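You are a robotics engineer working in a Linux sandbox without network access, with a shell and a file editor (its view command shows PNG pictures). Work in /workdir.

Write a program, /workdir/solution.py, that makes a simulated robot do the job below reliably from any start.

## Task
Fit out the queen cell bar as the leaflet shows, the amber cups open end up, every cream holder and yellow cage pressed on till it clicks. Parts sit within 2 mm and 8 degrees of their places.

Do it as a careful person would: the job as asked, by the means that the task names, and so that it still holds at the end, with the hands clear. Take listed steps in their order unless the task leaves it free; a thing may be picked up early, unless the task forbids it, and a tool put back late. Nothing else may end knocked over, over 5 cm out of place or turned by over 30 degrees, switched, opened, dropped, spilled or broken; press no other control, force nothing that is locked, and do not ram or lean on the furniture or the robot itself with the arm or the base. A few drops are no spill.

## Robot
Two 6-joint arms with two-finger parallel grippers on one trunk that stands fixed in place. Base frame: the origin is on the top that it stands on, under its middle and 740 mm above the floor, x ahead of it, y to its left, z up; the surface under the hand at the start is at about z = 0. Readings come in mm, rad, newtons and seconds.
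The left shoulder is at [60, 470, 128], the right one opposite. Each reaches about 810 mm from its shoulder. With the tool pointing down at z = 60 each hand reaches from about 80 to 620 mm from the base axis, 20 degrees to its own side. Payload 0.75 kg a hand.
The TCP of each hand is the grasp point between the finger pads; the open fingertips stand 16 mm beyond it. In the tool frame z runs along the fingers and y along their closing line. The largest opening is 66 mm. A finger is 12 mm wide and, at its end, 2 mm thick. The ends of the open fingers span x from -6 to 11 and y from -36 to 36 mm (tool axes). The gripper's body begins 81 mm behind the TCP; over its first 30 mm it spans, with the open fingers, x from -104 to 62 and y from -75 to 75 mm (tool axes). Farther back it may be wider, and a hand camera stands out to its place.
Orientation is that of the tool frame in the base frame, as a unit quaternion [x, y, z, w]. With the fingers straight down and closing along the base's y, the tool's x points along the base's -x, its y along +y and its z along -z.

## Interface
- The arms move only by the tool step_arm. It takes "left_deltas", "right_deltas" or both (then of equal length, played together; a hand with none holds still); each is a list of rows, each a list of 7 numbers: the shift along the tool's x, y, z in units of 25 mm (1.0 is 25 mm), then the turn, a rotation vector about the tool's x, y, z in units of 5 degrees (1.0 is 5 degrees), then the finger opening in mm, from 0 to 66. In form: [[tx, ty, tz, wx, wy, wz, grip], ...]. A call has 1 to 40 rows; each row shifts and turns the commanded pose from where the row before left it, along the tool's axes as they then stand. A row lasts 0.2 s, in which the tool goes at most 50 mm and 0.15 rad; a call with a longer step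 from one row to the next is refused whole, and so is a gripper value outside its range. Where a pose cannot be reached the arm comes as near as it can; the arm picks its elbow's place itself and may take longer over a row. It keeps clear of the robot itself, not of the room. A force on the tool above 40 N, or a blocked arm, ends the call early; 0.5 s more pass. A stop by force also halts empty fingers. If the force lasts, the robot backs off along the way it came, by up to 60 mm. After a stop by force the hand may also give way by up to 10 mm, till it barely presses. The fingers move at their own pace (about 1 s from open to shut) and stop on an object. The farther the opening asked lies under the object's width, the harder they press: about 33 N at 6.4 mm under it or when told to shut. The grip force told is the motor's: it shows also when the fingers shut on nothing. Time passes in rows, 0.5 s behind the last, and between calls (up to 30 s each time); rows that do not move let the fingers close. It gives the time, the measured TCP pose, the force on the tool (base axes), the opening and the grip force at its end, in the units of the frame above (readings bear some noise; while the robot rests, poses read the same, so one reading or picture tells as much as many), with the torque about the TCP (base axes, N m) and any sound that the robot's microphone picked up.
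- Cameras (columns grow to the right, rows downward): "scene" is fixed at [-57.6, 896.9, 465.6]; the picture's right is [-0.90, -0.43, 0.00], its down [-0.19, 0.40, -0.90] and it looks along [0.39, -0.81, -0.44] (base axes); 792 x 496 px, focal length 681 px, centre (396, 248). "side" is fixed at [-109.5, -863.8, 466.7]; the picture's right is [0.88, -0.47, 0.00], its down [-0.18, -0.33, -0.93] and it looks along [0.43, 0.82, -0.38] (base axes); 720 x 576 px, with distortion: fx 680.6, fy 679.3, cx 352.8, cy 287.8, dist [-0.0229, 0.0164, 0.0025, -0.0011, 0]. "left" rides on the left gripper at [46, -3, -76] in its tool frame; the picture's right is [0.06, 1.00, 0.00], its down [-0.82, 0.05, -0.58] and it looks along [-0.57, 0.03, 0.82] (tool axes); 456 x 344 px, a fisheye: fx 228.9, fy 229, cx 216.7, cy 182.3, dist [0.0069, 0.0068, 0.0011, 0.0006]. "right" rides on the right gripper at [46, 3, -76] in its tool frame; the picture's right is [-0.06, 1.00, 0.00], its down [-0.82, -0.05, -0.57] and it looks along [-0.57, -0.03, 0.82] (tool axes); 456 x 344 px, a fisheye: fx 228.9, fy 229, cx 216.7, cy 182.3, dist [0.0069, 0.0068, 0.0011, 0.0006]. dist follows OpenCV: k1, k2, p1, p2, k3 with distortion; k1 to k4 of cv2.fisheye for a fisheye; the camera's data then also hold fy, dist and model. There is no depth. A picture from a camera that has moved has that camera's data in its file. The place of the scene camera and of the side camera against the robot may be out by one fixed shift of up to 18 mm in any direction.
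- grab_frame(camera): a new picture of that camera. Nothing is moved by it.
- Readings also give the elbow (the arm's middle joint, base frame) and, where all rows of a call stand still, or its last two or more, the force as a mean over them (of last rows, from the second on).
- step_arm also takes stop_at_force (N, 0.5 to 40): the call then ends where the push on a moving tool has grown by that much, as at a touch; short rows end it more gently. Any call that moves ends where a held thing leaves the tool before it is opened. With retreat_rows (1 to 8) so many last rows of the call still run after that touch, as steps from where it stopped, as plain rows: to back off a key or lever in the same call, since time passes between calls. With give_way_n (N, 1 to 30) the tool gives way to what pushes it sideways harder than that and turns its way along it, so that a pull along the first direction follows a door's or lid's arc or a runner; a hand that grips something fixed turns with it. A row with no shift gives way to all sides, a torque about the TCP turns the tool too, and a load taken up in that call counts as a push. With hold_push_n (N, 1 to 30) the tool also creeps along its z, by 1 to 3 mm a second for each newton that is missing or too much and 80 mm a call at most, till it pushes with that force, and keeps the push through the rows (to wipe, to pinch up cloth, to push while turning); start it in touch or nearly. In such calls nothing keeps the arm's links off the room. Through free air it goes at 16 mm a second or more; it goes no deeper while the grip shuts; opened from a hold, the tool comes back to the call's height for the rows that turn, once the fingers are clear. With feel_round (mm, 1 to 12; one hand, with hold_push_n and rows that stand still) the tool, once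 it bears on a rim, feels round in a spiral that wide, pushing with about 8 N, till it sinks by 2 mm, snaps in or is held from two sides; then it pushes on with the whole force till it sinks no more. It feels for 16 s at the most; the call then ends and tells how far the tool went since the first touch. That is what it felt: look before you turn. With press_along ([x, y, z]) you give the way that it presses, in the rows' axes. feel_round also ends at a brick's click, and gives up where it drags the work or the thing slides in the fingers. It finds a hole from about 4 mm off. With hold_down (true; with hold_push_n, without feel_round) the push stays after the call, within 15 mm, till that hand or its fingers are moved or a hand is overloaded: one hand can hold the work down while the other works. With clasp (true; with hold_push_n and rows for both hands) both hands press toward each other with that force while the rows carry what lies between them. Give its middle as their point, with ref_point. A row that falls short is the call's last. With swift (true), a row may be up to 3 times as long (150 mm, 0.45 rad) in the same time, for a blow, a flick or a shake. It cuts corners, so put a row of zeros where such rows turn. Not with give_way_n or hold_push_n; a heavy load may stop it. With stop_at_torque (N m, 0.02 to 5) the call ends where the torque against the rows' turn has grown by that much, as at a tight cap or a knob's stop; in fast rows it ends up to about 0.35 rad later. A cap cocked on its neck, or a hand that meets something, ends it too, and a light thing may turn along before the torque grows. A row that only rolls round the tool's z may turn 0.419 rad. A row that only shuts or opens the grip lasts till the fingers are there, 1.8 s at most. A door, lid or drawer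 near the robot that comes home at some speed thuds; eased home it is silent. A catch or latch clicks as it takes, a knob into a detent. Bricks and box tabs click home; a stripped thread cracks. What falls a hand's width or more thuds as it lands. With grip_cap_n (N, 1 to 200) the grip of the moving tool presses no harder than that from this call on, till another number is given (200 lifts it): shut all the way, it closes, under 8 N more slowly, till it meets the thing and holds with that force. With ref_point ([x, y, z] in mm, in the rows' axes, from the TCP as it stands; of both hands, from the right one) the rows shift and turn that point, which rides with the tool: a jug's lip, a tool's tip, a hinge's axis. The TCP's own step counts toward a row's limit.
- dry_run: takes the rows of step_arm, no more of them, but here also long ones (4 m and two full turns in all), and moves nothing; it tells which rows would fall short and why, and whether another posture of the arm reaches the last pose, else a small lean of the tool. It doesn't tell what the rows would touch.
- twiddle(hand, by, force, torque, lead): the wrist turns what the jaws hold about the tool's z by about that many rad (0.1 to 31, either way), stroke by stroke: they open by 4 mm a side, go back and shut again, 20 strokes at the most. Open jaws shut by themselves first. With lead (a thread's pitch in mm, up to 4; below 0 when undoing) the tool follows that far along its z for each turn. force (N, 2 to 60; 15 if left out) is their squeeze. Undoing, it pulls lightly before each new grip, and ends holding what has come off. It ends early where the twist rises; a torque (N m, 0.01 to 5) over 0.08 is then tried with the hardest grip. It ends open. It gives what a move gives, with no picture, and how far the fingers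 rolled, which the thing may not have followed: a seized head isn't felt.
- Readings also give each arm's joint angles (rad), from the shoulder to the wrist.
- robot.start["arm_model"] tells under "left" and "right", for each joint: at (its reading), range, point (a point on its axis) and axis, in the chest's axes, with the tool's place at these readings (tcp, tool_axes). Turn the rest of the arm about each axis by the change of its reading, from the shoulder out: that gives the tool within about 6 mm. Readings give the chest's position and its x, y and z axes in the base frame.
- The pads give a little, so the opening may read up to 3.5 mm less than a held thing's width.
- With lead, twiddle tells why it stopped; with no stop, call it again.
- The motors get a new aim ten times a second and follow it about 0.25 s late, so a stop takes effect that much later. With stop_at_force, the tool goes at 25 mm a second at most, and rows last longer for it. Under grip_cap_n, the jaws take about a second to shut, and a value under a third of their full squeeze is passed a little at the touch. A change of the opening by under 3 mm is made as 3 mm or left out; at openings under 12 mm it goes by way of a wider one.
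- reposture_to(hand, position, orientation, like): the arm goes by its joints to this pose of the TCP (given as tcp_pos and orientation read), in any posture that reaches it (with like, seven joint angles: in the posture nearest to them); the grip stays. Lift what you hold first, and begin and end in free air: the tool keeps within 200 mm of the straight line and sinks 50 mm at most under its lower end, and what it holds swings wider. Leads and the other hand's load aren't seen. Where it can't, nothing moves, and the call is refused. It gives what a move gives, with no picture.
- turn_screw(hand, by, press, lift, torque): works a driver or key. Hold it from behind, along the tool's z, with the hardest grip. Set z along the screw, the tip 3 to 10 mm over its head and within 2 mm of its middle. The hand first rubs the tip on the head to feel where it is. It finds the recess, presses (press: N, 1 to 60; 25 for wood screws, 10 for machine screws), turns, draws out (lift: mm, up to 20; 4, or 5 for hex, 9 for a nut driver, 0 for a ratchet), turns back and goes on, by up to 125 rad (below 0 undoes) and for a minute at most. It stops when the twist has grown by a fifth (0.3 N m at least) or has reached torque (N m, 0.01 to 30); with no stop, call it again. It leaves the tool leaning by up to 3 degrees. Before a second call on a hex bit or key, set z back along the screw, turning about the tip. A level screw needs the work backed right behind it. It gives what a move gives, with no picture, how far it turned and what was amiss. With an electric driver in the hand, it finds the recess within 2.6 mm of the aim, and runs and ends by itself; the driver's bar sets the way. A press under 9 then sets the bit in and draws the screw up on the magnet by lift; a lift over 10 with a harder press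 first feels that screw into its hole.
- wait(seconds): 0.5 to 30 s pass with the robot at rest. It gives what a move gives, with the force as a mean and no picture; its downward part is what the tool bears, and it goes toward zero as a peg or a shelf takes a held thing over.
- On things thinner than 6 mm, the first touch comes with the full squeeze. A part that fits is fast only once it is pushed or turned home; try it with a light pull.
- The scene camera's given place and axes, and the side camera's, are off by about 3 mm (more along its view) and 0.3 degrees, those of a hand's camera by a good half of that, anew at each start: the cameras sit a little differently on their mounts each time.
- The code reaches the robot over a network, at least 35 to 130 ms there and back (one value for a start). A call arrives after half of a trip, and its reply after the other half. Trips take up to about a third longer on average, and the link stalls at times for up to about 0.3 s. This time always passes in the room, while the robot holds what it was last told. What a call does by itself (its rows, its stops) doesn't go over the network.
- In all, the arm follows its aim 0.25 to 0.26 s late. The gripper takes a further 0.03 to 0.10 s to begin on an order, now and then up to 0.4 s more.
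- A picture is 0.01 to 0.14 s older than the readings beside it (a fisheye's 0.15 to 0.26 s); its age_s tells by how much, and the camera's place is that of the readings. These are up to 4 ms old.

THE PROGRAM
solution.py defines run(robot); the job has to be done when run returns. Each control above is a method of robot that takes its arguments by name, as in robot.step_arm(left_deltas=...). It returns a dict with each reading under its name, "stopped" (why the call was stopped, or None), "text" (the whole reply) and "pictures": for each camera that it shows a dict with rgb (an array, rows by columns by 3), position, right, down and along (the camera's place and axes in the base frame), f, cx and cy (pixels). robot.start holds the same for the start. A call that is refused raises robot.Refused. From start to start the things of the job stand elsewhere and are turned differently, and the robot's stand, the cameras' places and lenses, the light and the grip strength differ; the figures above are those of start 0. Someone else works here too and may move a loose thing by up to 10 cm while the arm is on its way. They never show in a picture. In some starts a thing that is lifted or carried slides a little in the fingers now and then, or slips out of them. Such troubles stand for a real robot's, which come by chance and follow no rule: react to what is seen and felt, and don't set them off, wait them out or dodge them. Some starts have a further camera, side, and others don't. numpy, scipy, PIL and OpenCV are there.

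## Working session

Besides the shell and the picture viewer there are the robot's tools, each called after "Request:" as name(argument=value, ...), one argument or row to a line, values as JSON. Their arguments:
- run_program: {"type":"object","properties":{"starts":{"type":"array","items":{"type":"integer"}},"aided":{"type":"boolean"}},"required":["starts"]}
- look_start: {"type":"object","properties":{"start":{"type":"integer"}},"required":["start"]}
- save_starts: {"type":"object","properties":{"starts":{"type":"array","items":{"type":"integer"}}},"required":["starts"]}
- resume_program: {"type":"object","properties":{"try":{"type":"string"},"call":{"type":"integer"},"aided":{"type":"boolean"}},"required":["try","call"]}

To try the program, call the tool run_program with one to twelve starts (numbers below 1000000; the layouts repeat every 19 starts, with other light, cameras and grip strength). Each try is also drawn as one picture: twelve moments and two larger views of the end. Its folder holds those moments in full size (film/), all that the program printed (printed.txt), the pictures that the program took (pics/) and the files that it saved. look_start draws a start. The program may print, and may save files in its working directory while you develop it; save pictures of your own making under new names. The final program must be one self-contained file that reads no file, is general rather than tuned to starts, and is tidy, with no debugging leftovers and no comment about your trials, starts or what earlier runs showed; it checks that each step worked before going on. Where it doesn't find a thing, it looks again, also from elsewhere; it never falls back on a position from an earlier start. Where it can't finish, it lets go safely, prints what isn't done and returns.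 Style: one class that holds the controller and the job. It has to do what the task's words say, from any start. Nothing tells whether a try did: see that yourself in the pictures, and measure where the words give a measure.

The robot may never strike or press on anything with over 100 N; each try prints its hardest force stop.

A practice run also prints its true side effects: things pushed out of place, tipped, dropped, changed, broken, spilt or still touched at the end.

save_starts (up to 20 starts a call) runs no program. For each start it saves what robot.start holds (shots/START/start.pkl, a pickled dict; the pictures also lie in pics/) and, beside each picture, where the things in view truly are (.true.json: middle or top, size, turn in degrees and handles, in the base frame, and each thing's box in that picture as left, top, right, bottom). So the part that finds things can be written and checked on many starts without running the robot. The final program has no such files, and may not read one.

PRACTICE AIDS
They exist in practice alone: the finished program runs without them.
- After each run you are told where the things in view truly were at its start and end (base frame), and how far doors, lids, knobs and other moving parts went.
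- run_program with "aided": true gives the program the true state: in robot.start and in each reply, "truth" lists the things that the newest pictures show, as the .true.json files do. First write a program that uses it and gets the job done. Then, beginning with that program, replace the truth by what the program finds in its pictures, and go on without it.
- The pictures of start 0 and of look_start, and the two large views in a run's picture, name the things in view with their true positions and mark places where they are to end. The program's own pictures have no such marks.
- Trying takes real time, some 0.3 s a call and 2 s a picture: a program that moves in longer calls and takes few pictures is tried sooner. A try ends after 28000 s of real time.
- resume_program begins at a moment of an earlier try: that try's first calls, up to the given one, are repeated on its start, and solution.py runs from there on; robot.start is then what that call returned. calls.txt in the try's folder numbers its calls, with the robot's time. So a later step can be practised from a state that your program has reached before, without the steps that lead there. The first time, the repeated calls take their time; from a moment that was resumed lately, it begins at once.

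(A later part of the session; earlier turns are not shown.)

```bash
cd /workdir && cat src/30_view* src/40_plan*
```

```text
    # ------------------------------------------------------------------ pictures

    def look(self, arm):
        """A picture of this hand's camera, once the arm is at rest."""
        self.send(arm, [], rest=1)
        return self.make_view(arm, self.robot.grab_frame(camera=arm.hand)["pictures"][arm.hand])

    def make_view(self, arm, picture):
        place = np.array(picture["position"], float)
        axes = nearest_rotation(np.array([picture["right"], picture["down"], picture["along"]]).T)
        image = np.asarray(picture["rgb"], np.float32)
        if arm.lens is None:
            tcp, hand_axes = self.chain(arm, arm.q)[:2]
            lens = Record(focal=np.array([picture["f"], picture["fy"]]), dist=list(picture["dist"]),
                          centre=np.array([picture["cx"], picture["cy"]]),
                          place=hand_axes.T @ (place - tcp), axes=hand_axes.T @ axes)
            lens.rays = to_rays(lens, np.moveaxis(np.indices(image.shape[:2])[::-1], 0, -1))
            arm.lens = lens
        hand_axes = axes @ arm.lens.axes.T
        q = self.refine_joints(arm, arm.q, place - hand_axes @ arm.lens.place, hand_axes, 0.0003)
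        view = self.place_view(Record(arm=arm, lens=arm.lens, q=q, image=image, opening=self.opening(arm)))
        view.tones = self.tones(view)
        return view

    def mount(self, arm, calibration=None):
        """The camera's true place and axes in the tool's frame."""
        calibration = arm.calibration if calibration is None else calibration
        return arm.lens.place + calibration[10:13], turn(calibration[13:16]) @ arm.lens.axes

    def camera_pose(self, arm, q, calibration=None):
        tcp, hand_axes = self.pose(arm, q, calibration)
        place, axes = self.mount(arm, calibration)
        return tcp + hand_axes @ place, hand_axes @ axes

    def place_view(self, view):
        """Gives a view the camera pose that the calibration now tells, and a mask of what the fingers leave free."""
        view.eye, view.axes = self.camera_pose(view.arm, view.q)
        view.free = self.free_pixels(view.arm, view.opening, margin=1.0 if view.arm.finger_fit else 3.5)
        return view

    def tones(self, view):
        """Each pixel's lightness against that of the table, and its redness and blueness against those of wood as light."""
        red, green, blue = np.moveaxis(np.log(blur(view.image, 0.6) + 6), -1, 0)
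        tones = np.stack([green, red - green, blue - green], -1)
        wood = view.free & ((view.lens.rays @ view.axes[2]) < -0.6) & (np.abs(tones - WOOD_TONES) < WOOD_TONE_SPREAD).all(-1)
        if wood.sum() > 3000 and len(view.arm.table_tones) < 9:
            view.arm.table_tones.append(np.median(tones[wood], 0))
        tones -= np.median(view.arm.table_tones or [WOOD_TONES], 0).astype(np.float32)
        even = cv2.morphologyEx(blur(green, 1.0), cv2.MORPH_GRADIENT, np.ones((5, 5))) < 0.06
        plain = tones[cv2.erode((wood & even).astype(np.uint8), np.ones((7, 7))) > 0]
        levels = np.arange(-0.2, 0.5, 0.04)
        bands = [plain[np.abs(plain[:, 0] - level) < 0.03] for level in levels]
        curve = np.array([[-0.3, 0, 0]] + [np.median(band, 0) for band in bands if len(band) > 300])
        for channel in (1, 2):
            tones[..., channel] -= np.interp(tones[..., 0], curve[:, 0], curve[:, channel])
        return tones

    def free_pixels(self, arm, opening, margin):
        eye, axes = self.mount(arm)
        ahead = unit(axes[:, 2] * [1, 0, 1])
        frame = np.array([EY, np.cross(ahead, EY), ahead]).T
        rays = arm.lens.rays @ axes.T @ frame
        across, down = np.moveaxis(rays[..., :2] / np.maximum(rays[..., 2:], 1e-3), -1, 0)
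        free = arm.lens.rays[..., 2] > np.cos(np.radians(57))
        for side in (-1, 1):
            outline = ((FINGER_OUTLINE + [0, opening / 2, 0]) * [1, side, 1] - eye) @ frame
            knuckle, near, far, heel = outline[:, :2] / outline[:, 2:] * [side, 1]
            beyond = far + 4 * (heel - far)
            slack = margin / 100
            inner = np.interp(down, [near[1], far[1], beyond[1]], [near[0], far[0], beyond[0]])
            upper = np.interp(side * across, [near[0], knuckle[0]], [near[1], knuckle[1] - 0.01])
            free &= (side * across < inner - slack) | (down < upper - slack)
        return free

    @staticmethod
    def project(view, points):
        return to_pixels(view.lens, (np.asarray(points, float) - view.eye) @ view.axes)

    @staticmethod
    def is_free(view, pixels):
        return sample(view.free.astype(np.uint8), np.atleast_2d(pixels)[None] if np.ndim(pixels) < 3 else pixels,
                      cv2.INTER_NEAREST).reshape(np.shape(pixels)[:-1]) > 0

    def without(self, view, outlines):
        """The view with what lies within these outlines of points counted as hidden."""
        covered = np.zeros(view.free.shape, np.uint8)
        for outline in outlines:
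            cv2.fillConvexPoly(covered, cv2.convexHull(self.project(view, outline).astype(np.int32)), 1)
        return Record(**{**vars(view), "free": view.free & ~ndimage.binary_dilation(covered, iterations=4)})

    @staticmethod
    def find_edges(view, pixels, normals, reach):
        """Along each normal, the offset and height of the steepest rise in brightness."""
        offsets = np.arange(-reach - 1, reach + 1.01, 0.5)
        profiles = sample(view.image[..., 1], pixels[:, None] + offsets[:, None] * normals[:, None], cv2.INTER_CUBIC)
        rises = profiles[:, 2:] - profiles[:, :-2]
        best = rises[:, 1:-1].argmax(1) + 1
        before, peak, after = (rises[np.arange(len(pixels)), best + k] for k in (-1, 0, 1))
        shift = 0.25 * (before - after) / np.minimum(before - 2 * peak + after, -1e-6)
        return offsets[best + 1] + np.clip(shift, -0.5, 0.5), np.where((peak >= before) & (peak >= after), peak, 0)

    def fit_edges(self, view, points, tangents, brighter, camera, prior, reaches, usable):
        """Fits the six numbers of camera(x) so that the model's edges meet those in the picture."""
        def pixels_of(x, these):
            eye, axes = camera(x)
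            return to_pixels(view.lens, (these - eye) @ axes)

        x = np.zeros(6)
        for reach in reaches:
            pixels = pixels_of(x, points)
            normals = unit(pixels_of(x, points + tangents) - pixels)[:, ::-1] * [1, -1]
            normals *= np.sign(((pixels_of(x, points + brighter) - pixels) * normals).sum(1))[:, None]
            offsets, rises = self.find_edges(view, pixels, normals, reach)
            tried = usable(pixels + normals * (reach + 1)) & usable(pixels - normals * (reach + 1))
            good = tried & (rises > 4)
            if good.sum() < 12:
                return None
            found = (pixels + normals * offsets[:, None])[good]
            for _ in range(4):
                gaps, rates = jacobian(lambda y: ((pixels_of(y, points[good]) - found) * normals[good]).sum(1),
                                       x, [1e-2] * 3 + [1e-4] * 3)
                weights = 1 / (1 + (gaps / (reach / 4)) ** 2) / (0.5 * reach) ** 2
                information = rates.T @ (rates * weights[:, None])
                x = x - np.linalg.solve(information + prior, rates.T @ (gaps * weights) + prior @ x)
        close = (np.abs(gaps) < 0.7).sum()
        return Record(x=x, information=information, prior=prior, count=close, share=close / tried.sum())

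    # ------------------------------------------------------------------ the jig and the calibration

    def fit_fingers(self, view):
        """Finds from the open fingers' outline how the camera sits on the gripper."""
        points, tangents, outward = [], [], []
        for side in (-1, 1):
            outline = (FINGER_OUTLINE + [0, view.opening / 2, 0]) * [1, side, 1]
            for a, b, shares, away in ((0, 1, np.linspace(0.35, 0.95, 14), EX), (1, 2, np.linspace(0.25, 0.75, 5), -side * EY),
                                       (2, 3, np.linspace(0.05, 0.8, 18), -side * EY)):
                points += [outline[a] + share * (outline[b] - outline[a]) for share in shares]
                tangents += [unit(outline[b] - outline[a])] * len(shares)
                outward += [away] * len(shares)
        arm = view.arm
        return self.fit_edges(view, np.array(points), np.array(tangents), np.array(outward),
                              lambda x: self.mount(arm, np.r_[np.zeros(10), x]), np.diag(CALIBRATION_SPREAD[10:] ** -2),
                              (12, 6, 3, 2), lambda pixels: np.ones(len(pixels), bool))

    def jig_edges(self, eye):
        """Points on the jig's contrasting edges that an eye sees, their directions and their brighter sides."""
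        base_ys = np.arange(-140, 141, 5.0)
        gap_ys = np.r_[[y + d for y in (-50, 0, 50) for d in range(-9, 10, 3)],
                       [y + d for y in (-98, 98) for d in range(-6, 7, 3)]]
        across = np.arange(-9, 10, 3.0)
        edges = [(0, 0, -1, base_ys[np.abs(base_ys) > 48], 1), (0, 0, 1, base_ys, 1)]
        for side in (-1, 1):
            edges += [(0, 1, side, np.arange(-30, 31, 5.0), 1), (1, 0, side, gap_ys, -1), (1, 1, side, across, -1)]
            edges += [(plate, 1, side, across, 1) for plate in range(2, 6)]
            for clamp in (6, 7):
                edges += [(clamp, 1, side, np.array([-25, -22, -19, 19, 22, 25]), -1),
                          (clamp, 0, side, np.arange(-5, 6, 3.3), -1)]
        points, outward, brighter, owners = [], [], [], []
        for block, axis, side, spots, sign in edges:
            middle, half_x, half_y, foot, top = JIG_BOXES[block]
            normal = side * np.eye(3)[axis]
            face = middle * EY + normal * (half_x, half_y)[axis]
            height = foot if (eye - face) @ normal > 0 else top
            points += [face + spot * np.eye(3)[1 - axis] + height * UP for spot in spots]
            outward += [normal] * len(spots)
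            brighter += [sign * normal] * len(spots)
            owners += [block] * len(spots)
        points, owners, seen = np.array(points), np.array(owners), np.ones(len(points), bool)
        stacks = [block for socket in self.sockets for block in self.stack_blocks(socket)]
        for block, (middle, half_x, half_y, foot, top) in enumerate([*JIG_BOXES, *stacks]):
            margin = np.where((owners == block) | (block < 2) | ((owners == 1) & (block < 6)), -0.2, 1.0)[:, None]
            seen &= ~rays_hit_box(points, eye, np.array([-half_x, middle - half_y, foot]) - margin,
                                  np.array([half_x, middle + half_y, top]) + margin)
        return points[seen], np.cross(UP, np.array(outward)[seen]), np.array(brighter)[seen]

    @staticmethod
    def jig_frame(jig):
        return np.array([jig[0], jig[1], 0.0]), turn(UP * jig[2])

    def seat(self, socket, kind=None):
        """The middle of a part of this kind when it sits on a socket; without a kind, that of the plate."""
        origin, axes = self.jig_frame(self.jig)
        return origin + axes @ [0, socket.y, PLATE_TOP + (SHAPES[kind].seat if kind else 0)]

    def fit_jig(self, view, jig, spread, search=0):
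        """The camera's pose in the jig's frame; spread is how far (mm, rad) it may be from the expected one."""
        origin, jig_axes = self.jig_frame(jig)
        eye, axes = jig_axes.T @ (view.eye - origin), jig_axes.T @ view.axes
        points, tangents, brighter = self.jig_edges(eye)
        if search:
            shifts = np.array(list(itertools.product(range(-search, search + 1), repeat=2)))
            sides = [to_pixels(view.lens, (points + 3 * sign * brighter - eye) @ axes) + shifts[:, None] for sign in (1, -1)]
            contrast = sample(view.image[..., 1], sides[0]) - sample(view.image[..., 1], sides[1])
            du, dv = shifts[(contrast * self.is_free(view, sides[0]) * self.is_free(view, sides[1])).sum(1).argmax()]
            axes = axes @ turn(np.array([dv, -du, 0]) / view.lens.focal[0])
        fit = self.fit_edges(view, points, tangents, brighter, lambda x: (eye + x[:3], turn(x[3:]) @ axes),
                             np.diag(np.repeat(spread, 3) ** -2.0), (5, 4, 3, 2, 1.5) if search else (4, 2.5, 1.5),
                             lambda pixels: self.is_free(view, pixels))
        if fit is None or fit.count < 45 or fit.share < 0.6:
            return None
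        fit.eye, fit.axes, fit.arm, fit.q = eye + fit.x[:3], turn(fit.x[3:]) @ axes, view.arm, view.q
        return fit

    def calibrate(self):
        """Solves for both arms' errors and the jig's place from all sightings of the jig and the fingers."""
        size = len(CALIBRATION_SPREAD)
        state = np.r_[self.arms["left"].calibration, self.arms["right"].calibration, self.jig]
        prior = np.diag(np.r_[CALIBRATION_SPREAD, CALIBRATION_SPREAD, 1e3, 1e3, 1.0] ** -2.0)
        scatter = np.diag(np.repeat([0.4, 0.0015], 3) ** 2)
        steps = np.r_[CALIBRATION_SPREAD * 1e-3, 1e-2, 1e-2, 1e-5]
        for _ in range(3):
            normal, slope = prior.copy(), prior @ np.r_[state[:-3], 0, 0, 0]
            for k, arm in enumerate(self.arms.values()):
                if arm.finger_fit:
                    own = slice(k * size + 10, k * size + 16)
                    normal[own, own] += arm.finger_fit.information
                    slope[own] += arm.finger_fit.information @ (state[own] - arm.finger_fit.x)
            for fit in self.jig_sightings:
                def gap(unknowns):
                    eye, axes = self.camera_pose(fit.arm, fit.q, unknowns[:size])
                    origin, jig_axes = self.jig_frame(unknowns[size:])
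                    return np.r_[jig_axes.T @ (eye - origin) - fit.eye, turn_of(jig_axes.T @ axes @ fit.axes.T)]

                own = np.r_[np.arange(size) + size * HANDS.index(fit.arm.hand), 2 * size + np.arange(3)]
                error, rates = jacobian(gap, state[own], steps)
                weight = np.linalg.inv(np.linalg.inv(fit.information + 1e-6 * np.eye(6)) + scatter)
                fit.misfit = error @ weight @ error
                weight /= 1 + fit.misfit / 200 if len(self.jig_sightings) > 6 and fit.settled else 1
                fit.settled = True
                normal[np.ix_(own, own)] += rates.T @ weight @ rates
                slope[own] += rates.T @ weight @ error
            state = state - np.linalg.solve(normal, slope)
        self.arms["left"].calibration, self.arms["right"].calibration, self.jig = np.split(state, [size, 2 * size])

    def note_jig(self, fit):
        fit.settled = False
        self.jig_sightings.append(fit)
        self.calibrate()

    # ------------------------------------------------------------------ keeping clear

    @staticmethod
    def stand_boxes(arm):
        return [box(arm.shoulder * [1, 1, 0], np.eye(3), half) for half in ([100, 100, 15], [62, 62, 165])]

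    def robot_boxes(self):
        """Boxes round the robot's middle post and the stands of its arms."""
        post = [box([0, 0, 0], np.eye(3), [48, 48, 55]), box([0, 0, 70], np.eye(3), [33, 33, 60]),
                box([-75, 0, 330], about(EY, -20), [22, 22, 220])]
        return post + [each for arm in self.arms.values() for each in self.stand_boxes(arm)]

    def jig_boxes(self, blocks, margin=0.0):
        origin, axes = self.jig_frame(self.jig)
        return [box(origin + axes @ [0, y, top / 2], axes, np.array([half_x, half_y, top / 2]) + margin)
                for y, half_x, half_y, _, top in blocks]

    def obstacles(self, leave_out=None):
        """Boxes round all that stands on the table, but for one part or socket."""
        boxes = self.robot_boxes() + [each for fixture in self.fixtures.values() for each in fixture]
        if self.jig is not None:
            boxes += self.jig_boxes(self.jig_blocks(leave_out))
        for part in self.parts:
            if part is not leave_out and part.doubt < 10:
                shape = SHAPES[part.kind]
                half = np.array([shape.radius, shape.radius, shape.half]) + part.doubt
                boxes.append(box(part.centre, frame_of(part.axis), half))
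        return np.array(boxes)

    def jig_blocks(self, leave_out=None):
        """The jig's boxes, with those round its clamp screws and round what stands on each socket."""
        blocks = [*JIG_BOXES, *([y, 28, 8, 0, PLATE_TOP + 7] for y in JIG_BOXES[6:, 0])]
        return blocks + [block for socket in self.sockets if socket is not leave_out for block in self.stack_blocks(socket)]

    @staticmethod
    def stack_blocks(socket):
        shapes = [SHAPES[kind] for kind in socket.stack]
        return [[socket.y, 7, 7, PLATE_TOP, PLATE_TOP + 7]] + [
            [socket.y, shape.radius, shape.radius, PLATE_TOP, PLATE_TOP + shape.seat + shape.half] for shape in shapes]

    def levels(self, points):
        """The height of the table, board or jig under each point."""
        boxes = np.array(self.jig_boxes(self.jig_blocks()) + [self.fixtures[kind][0] for kind in BOARDS if kind in self.fixtures])
        local = np.matmul(points - boxes[:, None, :3], boxes[:, 3:12].reshape(-1, 3, 3))
        return ((np.abs(local) < boxes[:, None, 12:])[..., :2].all(-1) * 2 * boxes[:, None, 14]).max(0)

    def clearance(self, arm, q, boxes, opening, load=None):
        """The least distance of the arm, its hand and its load from the table and the boxes; none if it meets itself."""
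        place, axes, joints, _ = self.chain(arm, q + self.joint_errors(arm, q))
        hull = hand_hull(opening)
        if load:
            hull = np.r_[hull, np.insert(outline_of(load), 3, 1.0, axis=1)]
        hand = place + hull[:, :3] @ axes.T
        shoulder, elbow, wrist = joints[1], joints[2], joints[4]
        points = np.r_[hand, np.linspace(elbow, wrist, 9), np.linspace(wrist, place - 150 * axes[:, 2], 3)]
        radii = np.r_[hull[:, 3], np.full(12, 45.0)]
        room = np.minimum(points[:, 2], distances(points, boxes)) - radii
        links = np.array([box((a + b) / 2, frame_of(b - a), [20, 20, np.linalg.norm(b - a) / 2 - 30])
                          for a, b in ((shoulder, elbow), (elbow, wrist))])
        return room.min() if distances(hand[hull[:, 2] > -120], links).min() > 0 else -50.0

    def strain(self, arm, q):
        """A cost for joints near their limits, a straight wrist or elbow, and a rolled forearm."""
        margin = min((q - arm.limits[:, 0]).min(), (arm.limits[:, 1] - q).min())
        wrist, elbow = q[4], q[2] - arm.crank
        if margin < 0.06 or wrist < 0.25 or elbow < 0.2:
            return np.inf
        return 12 * (max(0.25 - margin, 0) + max(0.5 - wrist, 0) + max(0.5 - elbow, 0)) + 0.6 * abs(q[3])

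    def stance(self, arm, place, axes, boxes, opening, rise=APPROACH, least=0.5):
        """The posture, with its cost, in which the arm can go down to a pose from just above it; or None."""
        q = self.solve(arm, place, axes)
        above = self.solve(arm, place + rise * UP, axes) if rise and q is not None else q
        if above is None or np.abs(above - q).max() > 0.7:
            return None
        cost = max(self.strain(arm, q), self.strain(arm, above))
        rooms = []
        for each in [q, above] if rise else [q]:
            rooms.append(self.clearance(arm, each, boxes, opening) if cost < np.inf else -np.inf)
            if rooms[-1] < least:
                return None
        cost += max(4 - rooms[0], 0) * 0.5 + max(15 - rooms[-1], 0) * 0.1 + 0.15 * np.abs(q - arm.q).sum()
        cost += 0.2 * max(42 - distances(place + BODY_HULL[:, :3] @ axes.T, np.array(self.stand_boxes(arm))).min(), 0)
        cost += 12 * sum(np.abs(q - snag).max() < 0.4 for snag in arm.snags)
        return Record(cost=cost, arm=arm, q=q, above=above, place=place, axes=axes, rise=rise)

    def route(self, arm, goal):
        """The corners of a clear way through the joints' space to these readings, as low as may be."""
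        boxes, ends = self.obstacles(), [arm.q, goal]
        opening = round(max(arm.grip, self.opening(arm)))
        rooms = np.array([self.clearance(arm, q, boxes, opening, arm.held) for q in ends])
        places = np.array([self.chain(arm, q)[0] for q in ends])

        def is_clear(start, end):
            for q in self.between(arm, start, end, step=14.0):
                need = rooms - 2 + 0.08 * np.linalg.norm(places - self.chain(arm, q)[0], axis=1)
                if self.clearance(arm, q, boxes, opening, arm.held) < min(12.0, *need):
                    return False
            return True

        if is_clear(*ends):
            return [goal]
        corners = ends
        for detour in DETOURS[1:]:
            exits = [np.clip(q + detour, *(arm.limits + [0.05, -0.05]).T) for q in ends]
            usable = [is_clear(*leg) for leg in zip(ends, exits)]
            corners = [new if use else old for new, use, old in zip(exits, usable, corners)]
            if any(usable) and is_clear(*corners):
                return [corner for corner, end in zip(corners, ends) if corner is not end] + [goal]
        raise self.snag(arm, goal, "no clear way was found")

    def travel(self, arm, goal):
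        """Takes the arm through free air to these readings, the other arm being out of the way."""
        other = self.arms[HANDS[1 - HANDS.index(arm.hand)]]
        if not other.parked and goal is not arm.home:
            self.park(other)
        arm.parked = False
        for _ in range(2):
            corners = self.route(arm, goal)
            commands = [self.aim_for(arm, q, q - before) for before, q in zip([arm.q] + corners, corners)]
            self.send(arm, np.repeat(commands, 2, axis=0))
            self.note("bias", arm, arm.bias, np.linalg.norm(self.pose(arm)[0] - self.pose(arm, goal)[0]))
            if np.abs(arm.bias).max() < MOST_BIAS:
                return
            self.reposture(arm, arm.q)
        raise self.snag(arm, goal, "the arm fell short of its goal")

    def park(self, arm):
        self.travel(arm, arm.home)
        arm.parked = True

    def vantages(self, arms, target, ranges, pitches, lean=12.0):
        """Postures from which a camera sees a point above its fingers, lean degrees off the tool's axis."""
        boxes, found = self.obstacles(), []
        sight = about(EY, -lean) @ UP
        for arm, distance, pitch, heading in itertools.product(arms, ranges, pitches, HEADINGS):
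            axes = tool_axes(heading, pitch)
            place = target - axes @ (self.mount(arm)[0] + sight * distance)
            stance = self.stance(arm, place, axes, boxes, round(arm.grip), rise=0, least=12)
            if stance:
                stance.sight, stance.distance, stance.pitch = axes @ sight, distance, pitch
                found.append(stance)
        return found
```

```bash
cd /workdir && sed -n 305,320p src/10_head.py && cat src/50_parts* src/60_survey*
```

```text
    count = int(reach / PLAN_CELL)
    grid = np.moveaxis(np.mgrid[-count:count + 1, -count:count + 1], 0, -1) * PLAN_CELL
    patterns = [pattern(*np.moveaxis(grid @ about(UP, yaw)[:2, :2], -1, 0)).astype(np.float32) for yaw in yaws]
    scores = np.array([cv2.filter2D(plan, -1, weights, borderType=cv2.BORDER_CONSTANT) for weights in patterns])
    return scores.max(0), np.asarray(yaws)[scores.argmax(0)]


def best_match(plan, pattern, reach, yaws):
    """The score, place and turn of a pattern's best match in a plan."""
    scores, turns = match_plan(plan, pattern, reach, yaws)
    cell = np.unravel_index(scores.argmax(), scores.shape)
    return scores[cell], np.r_[PLAN_GRID[cell], 0], turns[cell]


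def slab_pattern(half_x, half_y, rim, x, y):
    """A rectangle against its surroundings."""

    # ------------------------------------------------------------------ measuring a part

    def cut_patch(self, view, kind, centre, margin):
        """The bit of a picture round a place, straightened: likeness to the kind, and lightness, as local contrasts."""
        shape = SHAPES[kind]
        distance, frame = np.linalg.norm(centre - view.eye), frame_of(centre - view.eye)
        count = int((np.hypot(shape.radius, shape.half) + margin) / shape.pixel)
        across = np.moveaxis(np.mgrid[-count:count + 1, -count:count + 1], 0, -1) * shape.pixel
        rays = unit(across @ frame[:, :2].T + distance * frame[:, 2])
        pixels = to_pixels(view.lens, rays @ view.axes)
        tones = sample(view.tones, pixels)
        patch = Record(eye=view.eye, rays=rays, across=across @ frame[:, :2].T, shape=shape,
                       free=self.is_free(view, pixels).astype(np.float32)[..., None],
                       softness=max(distance / view.lens.focal[0] / shape.pixel, 0.8))
        patch.cover = blur(patch.free, shape.scale / shape.pixel)[..., None] + 1e-6
        alike = likeness(kind, tones)
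        if kind == "holder":
            # Where the green board borders on wood, a thin seam has the holder's colour.
            alike = opened(alike, 7)
        patch.seen = self.contrast(patch, np.dstack([alike, tones[..., 0]]))
        patch.seen[..., 1] = 0.4 * np.tanh(patch.seen[..., 1] / 0.4)
        return patch

    @staticmethod
    def contrast(patch, layers):
        return (layers - blur(layers * patch.free, patch.shape.scale / patch.shape.pixel) / patch.cover) * patch.free

    def expected(self, patch, centre, axis):
        layers = render(patch.shape, centre, axis, patch.eye, patch.rays, patch.softness)
        return self.contrast(patch, layers).reshape(-1, layers.shape[-1])

    @staticmethod
    def explain(shape, products, matches):
        """How strong each layer is in the likeness and the lightness, and how much of the picture that explains."""
        strengths, score = [], 0
        for channel, (usual, spread, noise) in enumerate(LAYER_MODELS):
            weight, prior = (shape.pixel / noise) ** 2, spread ** -2.0
            pulled = matches[..., channel] * weight + prior * usual
            strengths.append(pulled @ np.linalg.inv(products * weight + np.diag(prior)))
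            score = score + (strengths[-1] * pulled).sum(-1) - prior @ usual ** 2
        return np.stack(strengths, -1), score

    def seek_part(self, view, kind, centre, axes, reach):
        """For each of these axes, the score and place of the best match within reach of a centre."""
        shape, patch, found = SHAPES[kind], self.cut_patch(view, kind, centre, reach + 3), []
        steps = int(reach / shape.pixel)
        inner = np.s_[steps:len(patch.rays) - steps, steps:len(patch.rays) - steps]
        for axis in axes:
            layers = render(shape, centre, axis, patch.eye, patch.rays[inner], patch.softness)
            layers -= blur(layers, shape.scale / shape.pixel)
            matches = np.array([[cv2.matchTemplate(seen, layer, cv2.TM_CCORR) for seen in cv2.split(patch.seen)]
                                for layer in cv2.split(layers)]).transpose(2, 3, 0, 1)
            scores = self.explain(shape, np.tensordot(layers, layers, [(0, 1)] * 2), matches)[1]
            i, j = np.unravel_index(scores.argmax(), scores.shape)
            middle = len(patch.rays) // 2 - steps
            found.append((scores[i, j], centre + patch.across[middle + i, middle + j], axis))
        return found

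    def fit_part(self, views, kind, centre, axis, ways, start=None, rounds=6):
        """Fits a part's pose to pictures. Each row of ways is a shift and a turn by which it may be off, as a spread."""
        shape, ways = SHAPES[kind], np.array(ways, float)

        def pose_of(x):
            return centre + x @ ways[:, :3], turn(x @ ways[:, 3:]) @ axis

        x = np.zeros(len(ways)) if start is None else start
        patches = [self.cut_patch(view, kind, pose_of(x)[0], 7) for view in views]
        steps = shape.pixel / (np.linalg.norm(ways[:, :3], axis=1) + np.linalg.norm(ways[:, 3:], axis=1) * shape.half)
        noises = np.array([noise for _, _, noise in LAYER_MODELS]) / shape.pixel
        for turn_number in range(rounds):
            normal, slope, scores = np.eye(len(x)), x.copy(), []
            for patch in patches:
                seen, layers = patch.seen.reshape(-1, 2), self.expected(patch, *pose_of(x))
                strengths, score = self.explain(shape, layers.T @ layers, layers.T @ seen)
                changes = np.array([(self.expected(patch, *pose_of(x + step * e)) - layers) @ strengths / noises / step
                                    for step, e in zip(steps * (-1) ** turn_number, np.eye(len(x)))])
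                rim = unit(layers[:, -1])[:, None]
                rates = (changes - rim * (changes * rim).sum(1, keepdims=True)).reshape(len(x), -1)
                normal += rates @ rates.T
                slope += rates @ ((layers @ strengths - seen) / noises).ravel()
                scores.append(score)
            x = x - np.clip(1.4 * np.linalg.solve(normal, slope), -4 * steps, 4 * steps)
        return Record(kind=kind, centre=pose_of(x)[0], axis=pose_of(x)[1], score=sum(scores) - x @ x)

    @staticmethod
    def attitudes(kind):
        """The axes that a part is tried with: upright, upside down, lying every way and, if it is short, tipped."""
        if kind == "cage":
            return [UP, -UP] + [about(UP, azimuth) @ EX for azimuth in range(0, 360, 15)]
        return [UP, -UP] + [about(UP, azimuth) @ about(EY, tilt) @ UP
                            for tilt, step in ((90, 30), (25, 60)) for azimuth in range(0, 360, step)]

    def spot_part(self, view, part):
        """The best match to a part in one picture, put down along the line of sight on whatever lies there."""
        _, centre, axis = max(self.seek_part(view, part.kind, part.centre, self.attitudes(part.kind), 15 + part.doubt),
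                              key=lambda match: match[0])
        ray = view.eye + np.linspace(0.5, 1.3, 160)[:, None] * (centre - view.eye)
        grounded = ray[:, 2] < self.levels(ray) + reach_down(part.kind, axis)
        return Record(kind=part.kind, centre=ray[grounded.argmax()] if grounded.any() else centre, axis=axis)

    def identify(self, views, part):
        """The best fit of a part to several pictures; its lead is that over the best fit that is turned otherwise."""
        axes, guesses = self.attitudes(part.kind), []
        for matches in zip(*(self.seek_part(view, part.kind, part.centre, axes, 9) for view in views)):
            sights = [unit(centre - view.eye) for view, (_, centre, _) in zip(views, matches)]
            flats = [np.eye(3) - np.outer(sight, sight) for sight in sights]
            gaps = sum(flat @ (centre - part.centre) for flat, (_, centre, _) in zip(flats, matches))
            centre = part.centre + np.linalg.solve(sum(flats) + 0.02 * np.eye(3), gaps)
            miss = sum(((flat @ (match[1] - centre)) ** 2).sum() for flat, match in zip(flats, matches))
            guesses.append((sum(match[0] for match in matches) / (1 + miss / 20), centre, matches[0][2]))
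        best = sorted(guesses, key=lambda guess: -guess[0])[:3]
        lying = max((guess for guess in guesses if abs(guess[2][2]) < 0.5), key=lambda guess: guess[0])
        tried = {tuple(axis.round(2) + 0): (centre, axis) for _, centre, axis in
                 [(0, best[0][1], -best[0][2]), guesses[0], lying, *best]}
        fits = sorted((self.fit_part(views, part.kind, centre, axis, loose_ways(axis, 10, 6, 0.3))
                       for centre, axis in tried.values()), key=lambda fit: -fit.score)
        fits[0].lead = fits[0].score - max([fit.score for fit in fits if fit.axis @ fits[0].axis < 0.75] + [0])
        return fits[0]

    def put_to_rest(self, part):
        """Sets a fitted part on what it lies on; its lift is how much higher the arm that saw it finds it."""
        if abs(part.axis[2]) > np.cos(np.radians(12)):
            part.axis = UP * np.sign(part.axis[2])
        foot = part.centre[2] - reach_down(part.kind, part.axis)
        part.lift = min(foot - self.levels(outline_of(part)), key=abs)
        if abs(part.lift) > 6:
            part.lift = 0.0
        part.centre = part.centre - part.lift * UP
        return part

    # ------------------------------------------------------------------ getting to know the table

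    def get_ready(self):
        """Learns how each camera sits on its gripper and takes both arms out of the way."""
        for arm in self.arms.values():
            self.reposture(arm, arm.q)
            self.set_grip(arm, 66)
            arm.finger_fit = self.fit_fingers(self.look(arm))
            if arm.finger_fit:
                arm.calibration[10:] = arm.finger_fit.x
            self.park(arm)

    def overview(self, shift=0.0):
        """Pictures of the whole table from above the height of all that stands on it."""
        views = []
        for arm in self.arms.values():
            self.set_grip(arm, 66)
            for x, y, pitch in OVERVIEW_STOPS:
                place = np.array([x + shift, np.sign(arm.shoulder[1]) * (y + shift), 300.0])
                stance = self.stance(arm, place, tool_axes(0, pitch), self.obstacles(), 66, rise=0, least=5)
                if stance:
                    self.travel(arm, stance.q)
                    views.append(self.look(arm))
        return views

    def plans(self, views, kinds, height, screens=()):
        """The table from above: its likeness to each kind, as the nearest pictures show it past the screens."""
        points = np.dstack([PLAN_GRID, np.full(PLAN_GRID.shape[:2], height)])
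        totals, weights = 0, 0.02
        for view in views:
            pixels = self.project(view, points)
            seen = self.is_free(view, pixels)
            if len(screens):
                seen[seen] = ~hidden(points[seen], view.eye, screens)
            weight = seen * (400 / np.linalg.norm(points - view.eye, axis=-1)) ** 6
            totals = totals + weight * np.array([sample(likeness(kind, view.tones), pixels) for kind in kinds])
            weights = weights + weight
        return (totals / weights * self.table).astype(np.float32)

    def seek_table(self, views):
        """Marks the cells of the plan that lie on the table."""
        wood = ndimage.binary_opening(self.plans(views, ["table"], 0)[0] > 0.5, iterations=3)
        regions = ndimage.label(wood)[0]
        if wood.mean() > 0.2:
            cells = np.argwhere(regions == np.bincount(regions[wood]).argmax())[:, ::-1].astype(np.int32)
            self.table = cv2.fillConvexPoly(np.zeros_like(self.table), cv2.convexHull(cells), 1.0)

    def seek_jig(self, views):
        """The jig's rough place and turn from the picture that shows it best, or None."""
        score, place, yaw = max((best_match(self.plans([view], ["jig"], PLATE_TOP - 5)[0], jig_pattern, 165,
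                                            np.arange(-88, 90, 4)) for view in views), key=lambda match: match[0])
        return np.r_[place[:2], np.radians(yaw)] if score > 0.33 else None

    def seek_fixtures(self, views, margin):
        """Puts boxes round the leaflet, the wall behind it and the two boards."""
        score, foot, yaw = best_match(self.plans(views, ["white"], 0)[0], leaflet_pattern, 245, np.arange(-45, 46))
        if score > 0.3:
            axes = about(UP, yaw) @ about(EY, LEAFLET_LEAN)
            self.fixtures["white"] = [box(foot + axes @ [50, 0, 160], axes, np.array([56, LEAFLET_HALF + 8, 165]) + margin),
                                      box([foot[0] + 330, 0, 0], np.eye(3), [100, 1000, 1000])]
        for kind, half in BOARDS.items():
            board, table = self.plans(views, [kind, "table"], 2 * half[2], self.jig_boxes(JIG_BOXES[:1], 5))
            found = best_match(board - table, functools.partial(slab_pattern, *half[:2], 12), 140, np.arange(-90, 90, 2))
            if found[0] > 1.2:
                self.fixtures[kind] = [box(found[1] + half[2] * UP, about(UP, found[2]), np.array(half) + [margin, margin, 0])]

    def seek_parts(self, views):
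        """All that looks like a loose part; what does not lie on the table or the green board is less likely."""
        stacks = [block for socket in self.sockets for block in self.stack_blocks(socket)[1:]]
        screens = self.robot_boxes() + self.fixtures.get("white", []) + self.jig_boxes(stacks, 4)
        plans = self.plans(views, ("far holder", "far cup", "cage", "table", "green"), 10, screens)
        setting = 0.3 + 0.7 * ramp(blur(np.minimum(plans[2:].sum(0), 1), 20 / PLAN_CELL), 0.3, 0.65)
        parts = []
        for (kind, shape), plan in zip(SHAPES.items(), plans):
            long = shape.half > 2 * shape.radius
            half = np.array([shape.half if long else shape.radius, shape.radius])
            scores, yaws = match_plan(plan, functools.partial(slab_pattern, *half, 9), shape.half + 22,
                                      np.arange(0, 180, 10) if long else [0])
            scores *= np.maximum(setting, 0.8 * long)
            for _ in range(12):
                cell = np.unravel_index(scores.argmax(), scores.shape)
                if scores[cell] < 0.03:
                    break
                axes = about(UP, yaws[cell])
                parts.append(likely_part(kind, np.r_[PLAN_GRID[cell], 10], axes @ EX if long else UP, scores[cell]))
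                scores[(np.abs((PLAN_GRID - PLAN_GRID[cell]) @ axes[:2, :2]) < half * 1.4 + 4).all(-1)] = 0
        return parts

    def sight_jig(self, view, spread=(4, 0.02), search=8):
        """Fits the jig in a picture and lets the calibration learn from it."""
        fit = self.fit_jig(view, self.jig, spread, search)
        if fit:
            self.note_jig(fit)
            self.place_view(view)
        return fit

    def calibrate_arm(self, arm):
        """Looks at the jig from postures as unlike as may be, so that the arm's errors show."""
        seen = []
        for attempt in range(16):
            if attempt in (0, 3):
                stances = [stance for socket in self.sockets[::3] for stance in
                           self.vantages([arm], self.seat(socket), (160, 220, 300) if attempt else (230, 320), (-45, -25, 0, 25))]
            if len(seen) == 11 or not stances:
                break
            novelty = [min([np.linalg.norm((stance.q - q) * [2, 2, 2, 1, 1.5, 0.6]) for q in seen] + [0.8 if attempt < 3 else 2])
                       - 0.2 * stance.cost - stance.distance / 200 for stance in stances]
            stance = stances.pop(int(np.argmax(novelty)))
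            self.travel(arm, stance.q)
            view = self.look(arm)
            if self.sight_jig(view, (15, 0.1), 26) if len(seen) < 3 else self.sight_jig(view):
                seen.append(view.q)
        return len(seen) >= 4
```

```bash
cd /workdir && cat src/70_choose* src/90_job*
```

```text
    # ------------------------------------------------------------------ choosing a move

    @staticmethod
    def holds(part, axes, pitch):
        """Places of the tool at which the fingertips lie beside a part, the best first."""
        shape, sine = SHAPES[part.kind], np.sin(np.radians(pitch))
        if abs(part.axis[2]) > 0.7:
            tip = FINGERTIP - TIP_HALF_WIDTH * sine * EX
            return [part.centre + along * part.axis * np.sign(part.axis[2]) - axes @ tip for along in shape.holds[0]]
        return [part.centre + along * part.axis + (TIP_HALF_WIDTH * abs(sine) - depth) * UP - axes @ FINGERTIP
                for depth in (min(shape.radius - 1.2, 9), shape.radius * 0.4) for along in shape.holds[1]]

    def grasps(self, part, arms):
        """The ways to take hold of a part: for each arm and each attitude of the part in the hand, the best."""
        shape, boxes, best = SHAPES[part.kind], self.obstacles(part), {}
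        top = part.centre[2] + reach_down(part.kind, part.axis)
        for arm, heading, pitch in itertools.product(arms, bearing(part.axis) + HEADINGS, PITCHES):
            axes = tool_axes(heading, pitch)
            skew = abs(axes[:, 1] @ part.axis)
            if skew > (0.45 if abs(part.axis[2]) > 0.7 else 0.1):
                continue
            for (rank, place), room in itertools.product(enumerate(self.holds(part, axes, pitch)), (16, 9)):
                grasp = self.stance(arm, place, axes, boxes, shape.width + room, top - (place + axes @ FINGERTIP)[2] + 22)
                if grasp:
                    grasp.opening, grasp.held = shape.width + room, self.as_held(part, place, axes)
                    grasp.cost += 0.7 * rank + 0.3 * (16 - room) + 0.03 * abs(pitch) + 10 * skew + arm.parked
                    key = arm.hand, round(lean_of(grasp.held) / 8)
                    best[key] = min(best.get(key, grasp), grasp, key=lambda each: each.cost)
                    break
        return list(best.values())

    @staticmethod
    def as_held(part, place, axes):
        """A part's pose in the frame of a tool whose fingers have shut on it."""
        return Record(kind=part.kind, centre=(part.centre - place) @ axes * [1, 0, 1], axis=unit(part.axis @ axes * [1, 0, 1]))

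    @staticmethod
    def as_set_down(held, place, axes):
        """Where a part comes to rest when a tool in this pose lets it go just over the table."""
        axis = axes @ held.axis
        axis = unit(axis * ([0, 0, 1] if abs(axis[2]) > 0.7 else [1, 1, 0]))
        centre = np.r_[(place + axes @ held.centre)[:2], reach_down(held.kind, axis)]
        return likely_part(held.kind, centre, axis, 1.0, doubt=4.0, known=True)

    @staticmethod
    def setting_pose(held, target, heading, tilt, on_socket):
        """The tool's pose that brings a held part, at this tilt, to its seat or just over a spot on the table."""
        axes = tool_axes(heading, lean_of(held) - tilt)
        place = target - axes @ held.centre
        if not on_socket:
            tips = FINGERTIP + np.outer((-1, 1), TIP_HALF_WIDTH * EX)
            place[2] = target[2] + max(0.7 - (outline_of(held) @ axes[2]).min(), 2.0 - (tips @ axes[2]).min())
        return place, axes

    def landing(self, arm, held, target, tilt, boxes, socket=None):
        """The best posture in which to put a held part on a socket or a spot; or None."""
        shape, found = SHAPES[held.kind], []
        opening = shape.width + (13 if socket else 18)
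        rise = APPROACH if socket else max(APPROACH, shape.half + 15)
        for heading in HEADINGS:
            stance = self.stance(arm, *self.setting_pose(held, target, heading, tilt, bool(socket)), boxes, opening, rise)
            if stance:
                stance.target, stance.heading, stance.tilt, stance.socket, stance.opening = target, heading, tilt, socket, opening
                if socket:
                    stance.cost += 2 * abs(np.sin(np.radians(heading) - self.jig[2]))
                    stance.cost += 8 * max(0.8 + arm.crank - stance.q[2], 0)
                else:
                    stance.cost += self.regrasp_cost(self.as_set_down(held, stance.place, stance.axes), boxes)
                found.append(stance)
        return min(found, key=lambda stance: stance.cost, default=None)

    def regrasp_cost(self, part, boxes):
        """The cost of the grasp that a part asks for next: from above if it stands, aslant if it lies."""
        for heading, pitch in ((0, 0), (60, 0), (-60, 0)) if part.axis[2] else ((bearing(part.axis), 35),):
            axes = tool_axes(heading, pitch)
            place, opening = self.holds(part, axes, pitch)[0], SHAPES[part.kind].width + 16
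            stances = [self.stance(arm, place, axes, boxes, opening) for arm in self.arms.values()]
            if any(stances):
                return min(stance.cost for stance in stances if stance)
        return 15.0

    def socket_landing(self, arm, held, sockets):
        landings = [self.landing(arm, held, self.seat(socket, held.kind), 0, self.obstacles(socket), socket) for socket in sockets]
        return min(filter(None, landings), key=lambda landing: landing.cost, default=None)

    def spots(self, part, sockets):
        """Free spots on the table, each with a cost for the way there and for the way on to a socket."""
        shape, boxes = SHAPES[part.kind], self.obstacles(part)
        upright = Record(kind=part.kind, centre=FINGERTIP + shape.holds[0][0] * UP, axis=-UP)
        fitters = [arm for arm in self.arms.values() if self.socket_landing(arm, upright, sockets)] or self.arms.values()
        points = np.insert(PLAN_GRID[::9, ::9][ndimage.minimum_filter(self.table, 41)[::9, ::9] > 0], 2, 0.0, axis=1)
        rooms = np.minimum(distances(points + 10 * UP, boxes), distances(points + 90 * UP, boxes) - 60)
        found = []
        for point, room in zip(points, rooms):
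            if room > 30 and point[0] > 100:
                strains = [12 + np.linalg.norm(point - arm.shoulder) / 100 if q is None else min(self.strain(arm, q), 17)
                           for arm in fitters for q in [self.solve(arm, point + 80 * UP, tool_axes(0, 0))]]
                way = np.linalg.norm(point - part.centre) + 0.5 * np.linalg.norm(point[:2] - self.jig[:2])
                found.append(Record(point=point, cost=min(strains) + way / 120 + max(60 - room, 0) / 15))
        return sorted(found, key=lambda spot: spot.cost)

    def spot_landing(self, arm, held, tilt, spots, boxes):
        found = []
        for spot in [spot for spot in spots if np.linalg.norm(spot.point - arm.shoulder) < 720][:70]:
            landing = self.landing(arm, held, spot.point, tilt, boxes)
            if landing:
                landing.cost += spot.cost
                found.append(landing)
            if len(found) == 6:
                break
        return min(found, key=lambda landing: landing.cost, default=None)

    def choose_move(self, part, sockets, arms):
        """A grasp and a landing: on a socket if that can be, else on the table, so that the part is nearer to it."""
        options, shape = [], SHAPES[part.kind]
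        stands_true = part.axis[2] == 1 and part.centre[2] - shape.half < 25
        for grasp in self.grasps(part, arms):
            lean = lean_of(grasp.held)
            off = abs(lean - shape.pitch[0])
            if off < 17:
                options.append((grasp.cost + shape.pitch[1] * off + 25 * (not stands_true), grasp, None))
            for (rest, detour), aslant in itertools.product(RESTS, {-shape.slant, 0, shape.slant}):
                if PITCH_LIMITS[0] <= wrap(lean - rest - aslant) <= PITCH_LIMITS[1]:
                    options.append((grasp.cost + detour + 0.15 * abs(aslant), grasp, rest + aslant))
        best, spots = (np.inf, None, None), None
        for cost, grasp, tilt in sorted(options, key=lambda option: option[0]):
            if cost + (0 if tilt is None else 2) > best[0]:
                continue
            if tilt is None:
                landing = self.socket_landing(grasp.arm, grasp.held, sockets)
            else:
                spots = self.spots(part, sockets) if spots is None else spots
                landing = self.spot_landing(grasp.arm, grasp.held, tilt, spots, self.obstacles(part))
            if landing and cost + landing.cost < best[0]:
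                best = (cost + landing.cost, grasp, landing)
        if best[1] is None:
            raise Setback(f"no way was found to move a {part.kind}")
        return best[1:]

    # ------------------------------------------------------------------ the job

    def open_sockets(self, kind):
        return [socket for socket in self.sockets if len(socket.stack) == KINDS.index(kind)]

    def worth(self, part):
        """A part's promise, halved for each setback at its place."""
        return part.promise / 2 ** sum(miss.kind == part.kind and apart(miss.centre, part.centre) < 20 for miss in self.misses)

    def survey(self, views, margin=2.0, guesses=()):
        """Finds anew what stands on the table: of each kind, as many parts as are still loose."""
        for view in views:
            self.place_view(view)
        self.seek_fixtures(views, margin)
        known = [part for part in self.parts if part.known]
        found = [part for part in self.seek_parts(views) if not any(
            each.kind == part.kind and apart(each.centre, part.centre) < 8 + min(each.centre[2], 34) for each in known)]
        self.parts = []
        for part in sorted([*known, *found, *guesses], key=lambda part: -self.worth(part) - part.known):
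            if sum(each.kind == part.kind for each in self.parts) < sum(part.kind not in socket.stack for socket in self.sockets):
                self.parts.append(part)

    def prepare(self, shift):
        """Finds the jig and calibrates both arms on it."""
        self.get_ready()
        views = self.overview(shift)
        self.jig, self.jig_sightings = self.seek_jig(views), []
        if self.jig is None:
            raise Setback("the jig was not found")
        self.seek_table(views)
        self.survey(views, margin=15.0)
        for arm in reversed(self.arms.values()):
            if not self.calibrate_arm(arm):
                raise Setback(f"the {arm.hand} arm could not be calibrated")
        self.calibrated = True

    def take_stock(self, kind, shift):
        """Checks the cups that stand open, and looks for the loose parts; some may hide on the jig."""
        for socket in self.open_sockets("cage"):
            self.confirm(socket)
        origin, axes = self.jig_frame(self.jig)
        self.survey(self.overview(shift), guesses=[likely_part(kind, origin + axes @ [0, y, PLATE_TOP], UP, 0.06, doubt=25.0)
                                                   for y in range(-125, 126, 50)])

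    def move_one(self, part):
        """Takes a part to a socket, or to a spot from which it can get there."""
        arms, sockets = list(self.arms.values()), self.open_sockets(part.kind)
        part = self.examine(part, arms)
        for socket in sockets:
            if part.kind == "cup" and part.axis[2] == 1 and np.linalg.norm(part.centre - self.seat(socket, "cup")) < 5 \
                    and not any(miss.kind == "cup" and apart(miss.centre, part.centre) < 5 for miss in self.misses):
                self.misses.append(self.parts.pop())
                socket.stack.append(part.kind)
                return self.confirm(socket)
        grasp, landing = self.choose_move(part, sockets, arms)
        if grasp.arm is not part.seen_by:
            part = self.examine(part, [grasp.arm])
            grasp, landing = self.choose_move(part, sockets, [grasp.arm])
        self.note("move", grasp.arm, part, (grasp, landing))
        self.pick(part, grasp)
        if landing.socket:
            return self.put_on(grasp.arm, landing)
        return self.set_down(grasp.arm, landing, part.lift if apart(landing.target, part.centre) < 150 else 0.0)

    def put_aside(self, arm):
        """Sets the held part down on the table, standing or lying as is easiest."""
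        part, boxes = self.as_set_down(arm.held, *self.pose(arm)), self.obstacles()
        spots = self.spots(part, self.sockets)
        for tilt in sorted((0, 90, -90, 180), key=lambda tilt: abs(wrap(lean_of(arm.held) - tilt + 10))):
            landing = self.spot_landing(arm, arm.held, tilt, spots, boxes)
            if landing:
                return self.set_down(arm, landing, 0.0)
        raise Setback(f"no spot was found for the {part.kind}")

    def recover(self):
        """Frees the hands after a setback. A part that has left the fingers is looked for under them."""
        for arm in self.arms.values():
            if arm.parked:
                continue
            if arm.held and not self.holds_something(arm):
                place, axes = self.pose(arm)
                below = (place + axes @ arm.held.centre) * [1, 1, 0]
                if distances(below[None], np.array(self.jig_boxes(JIG_BOXES)))[0] < 10:
                    self.parts.append(likely_part(arm.held.kind, below + (PLATE_TOP + 12) * UP, UP, 2.0, doubt=25.0, known=True))
                arm.held = None
            if not arm.held:
                self.set_grip(arm, max(self.opening(arm), 30))
            if self.pose(arm)[0][2] < 150:
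                with contextlib.suppress(Setback):
                    self.rise(arm, 45)
            self.reposture(arm, arm.q)
            if arm.held:
                self.put_aside(arm)

    def work(self):
        """Fits all holders, then all cups, then all cages, looking over the table anew for each kind and after a setback."""
        surveyed, setbacks = None, 0
        for _ in range(MOST_ROUNDS):
            kind, part = next(filter(self.open_sockets, KINDS), None), None
            if kind is None:
                return
            try:
                shift = OVERVIEW_SHIFTS[setbacks % len(OVERVIEW_SHIFTS)]
                if setbacks:
                    self.recover()
                if not self.calibrated:
                    self.prepare(shift)
                elif surveyed != kind:
                    self.take_stock(kind, shift)
                    surveyed = kind
                else:
                    part = max((part for part in self.parts if part.kind == kind), key=self.worth, default=None)
                    if part is None:
                        raise Setback(f"no {kind} is to be seen")
                    self.move_one(part)
                    setbacks = 0
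            except (Setback, self.robot.Refused) as setback:
                print(f"Looking again: {setback}.")
                surveyed, setbacks = None, setbacks + 1
                self.misses += [part] if part else []

    def finish(self):
        """Lets go of what is held, takes the hands clear and tells what is not done."""
        for step in [self.recover] * 3 * any(arm.held or arm.grip == 0 for arm in self.arms.values()) + [
                functools.partial(self.park, arm) for arm in self.arms.values()]:
            with contextlib.suppress(Setback, self.robot.Refused):
                step()
        for kind in KINDS:
            missing = sum(kind not in socket.stack for socket in self.sockets)
            if missing:
                print(f"Not done: {missing} of the {kind}s could not be fitted.")


def run(robot):
    job = QueenCellBar(robot)
    try:
        job.work()
    finally:
        job.finish()
```

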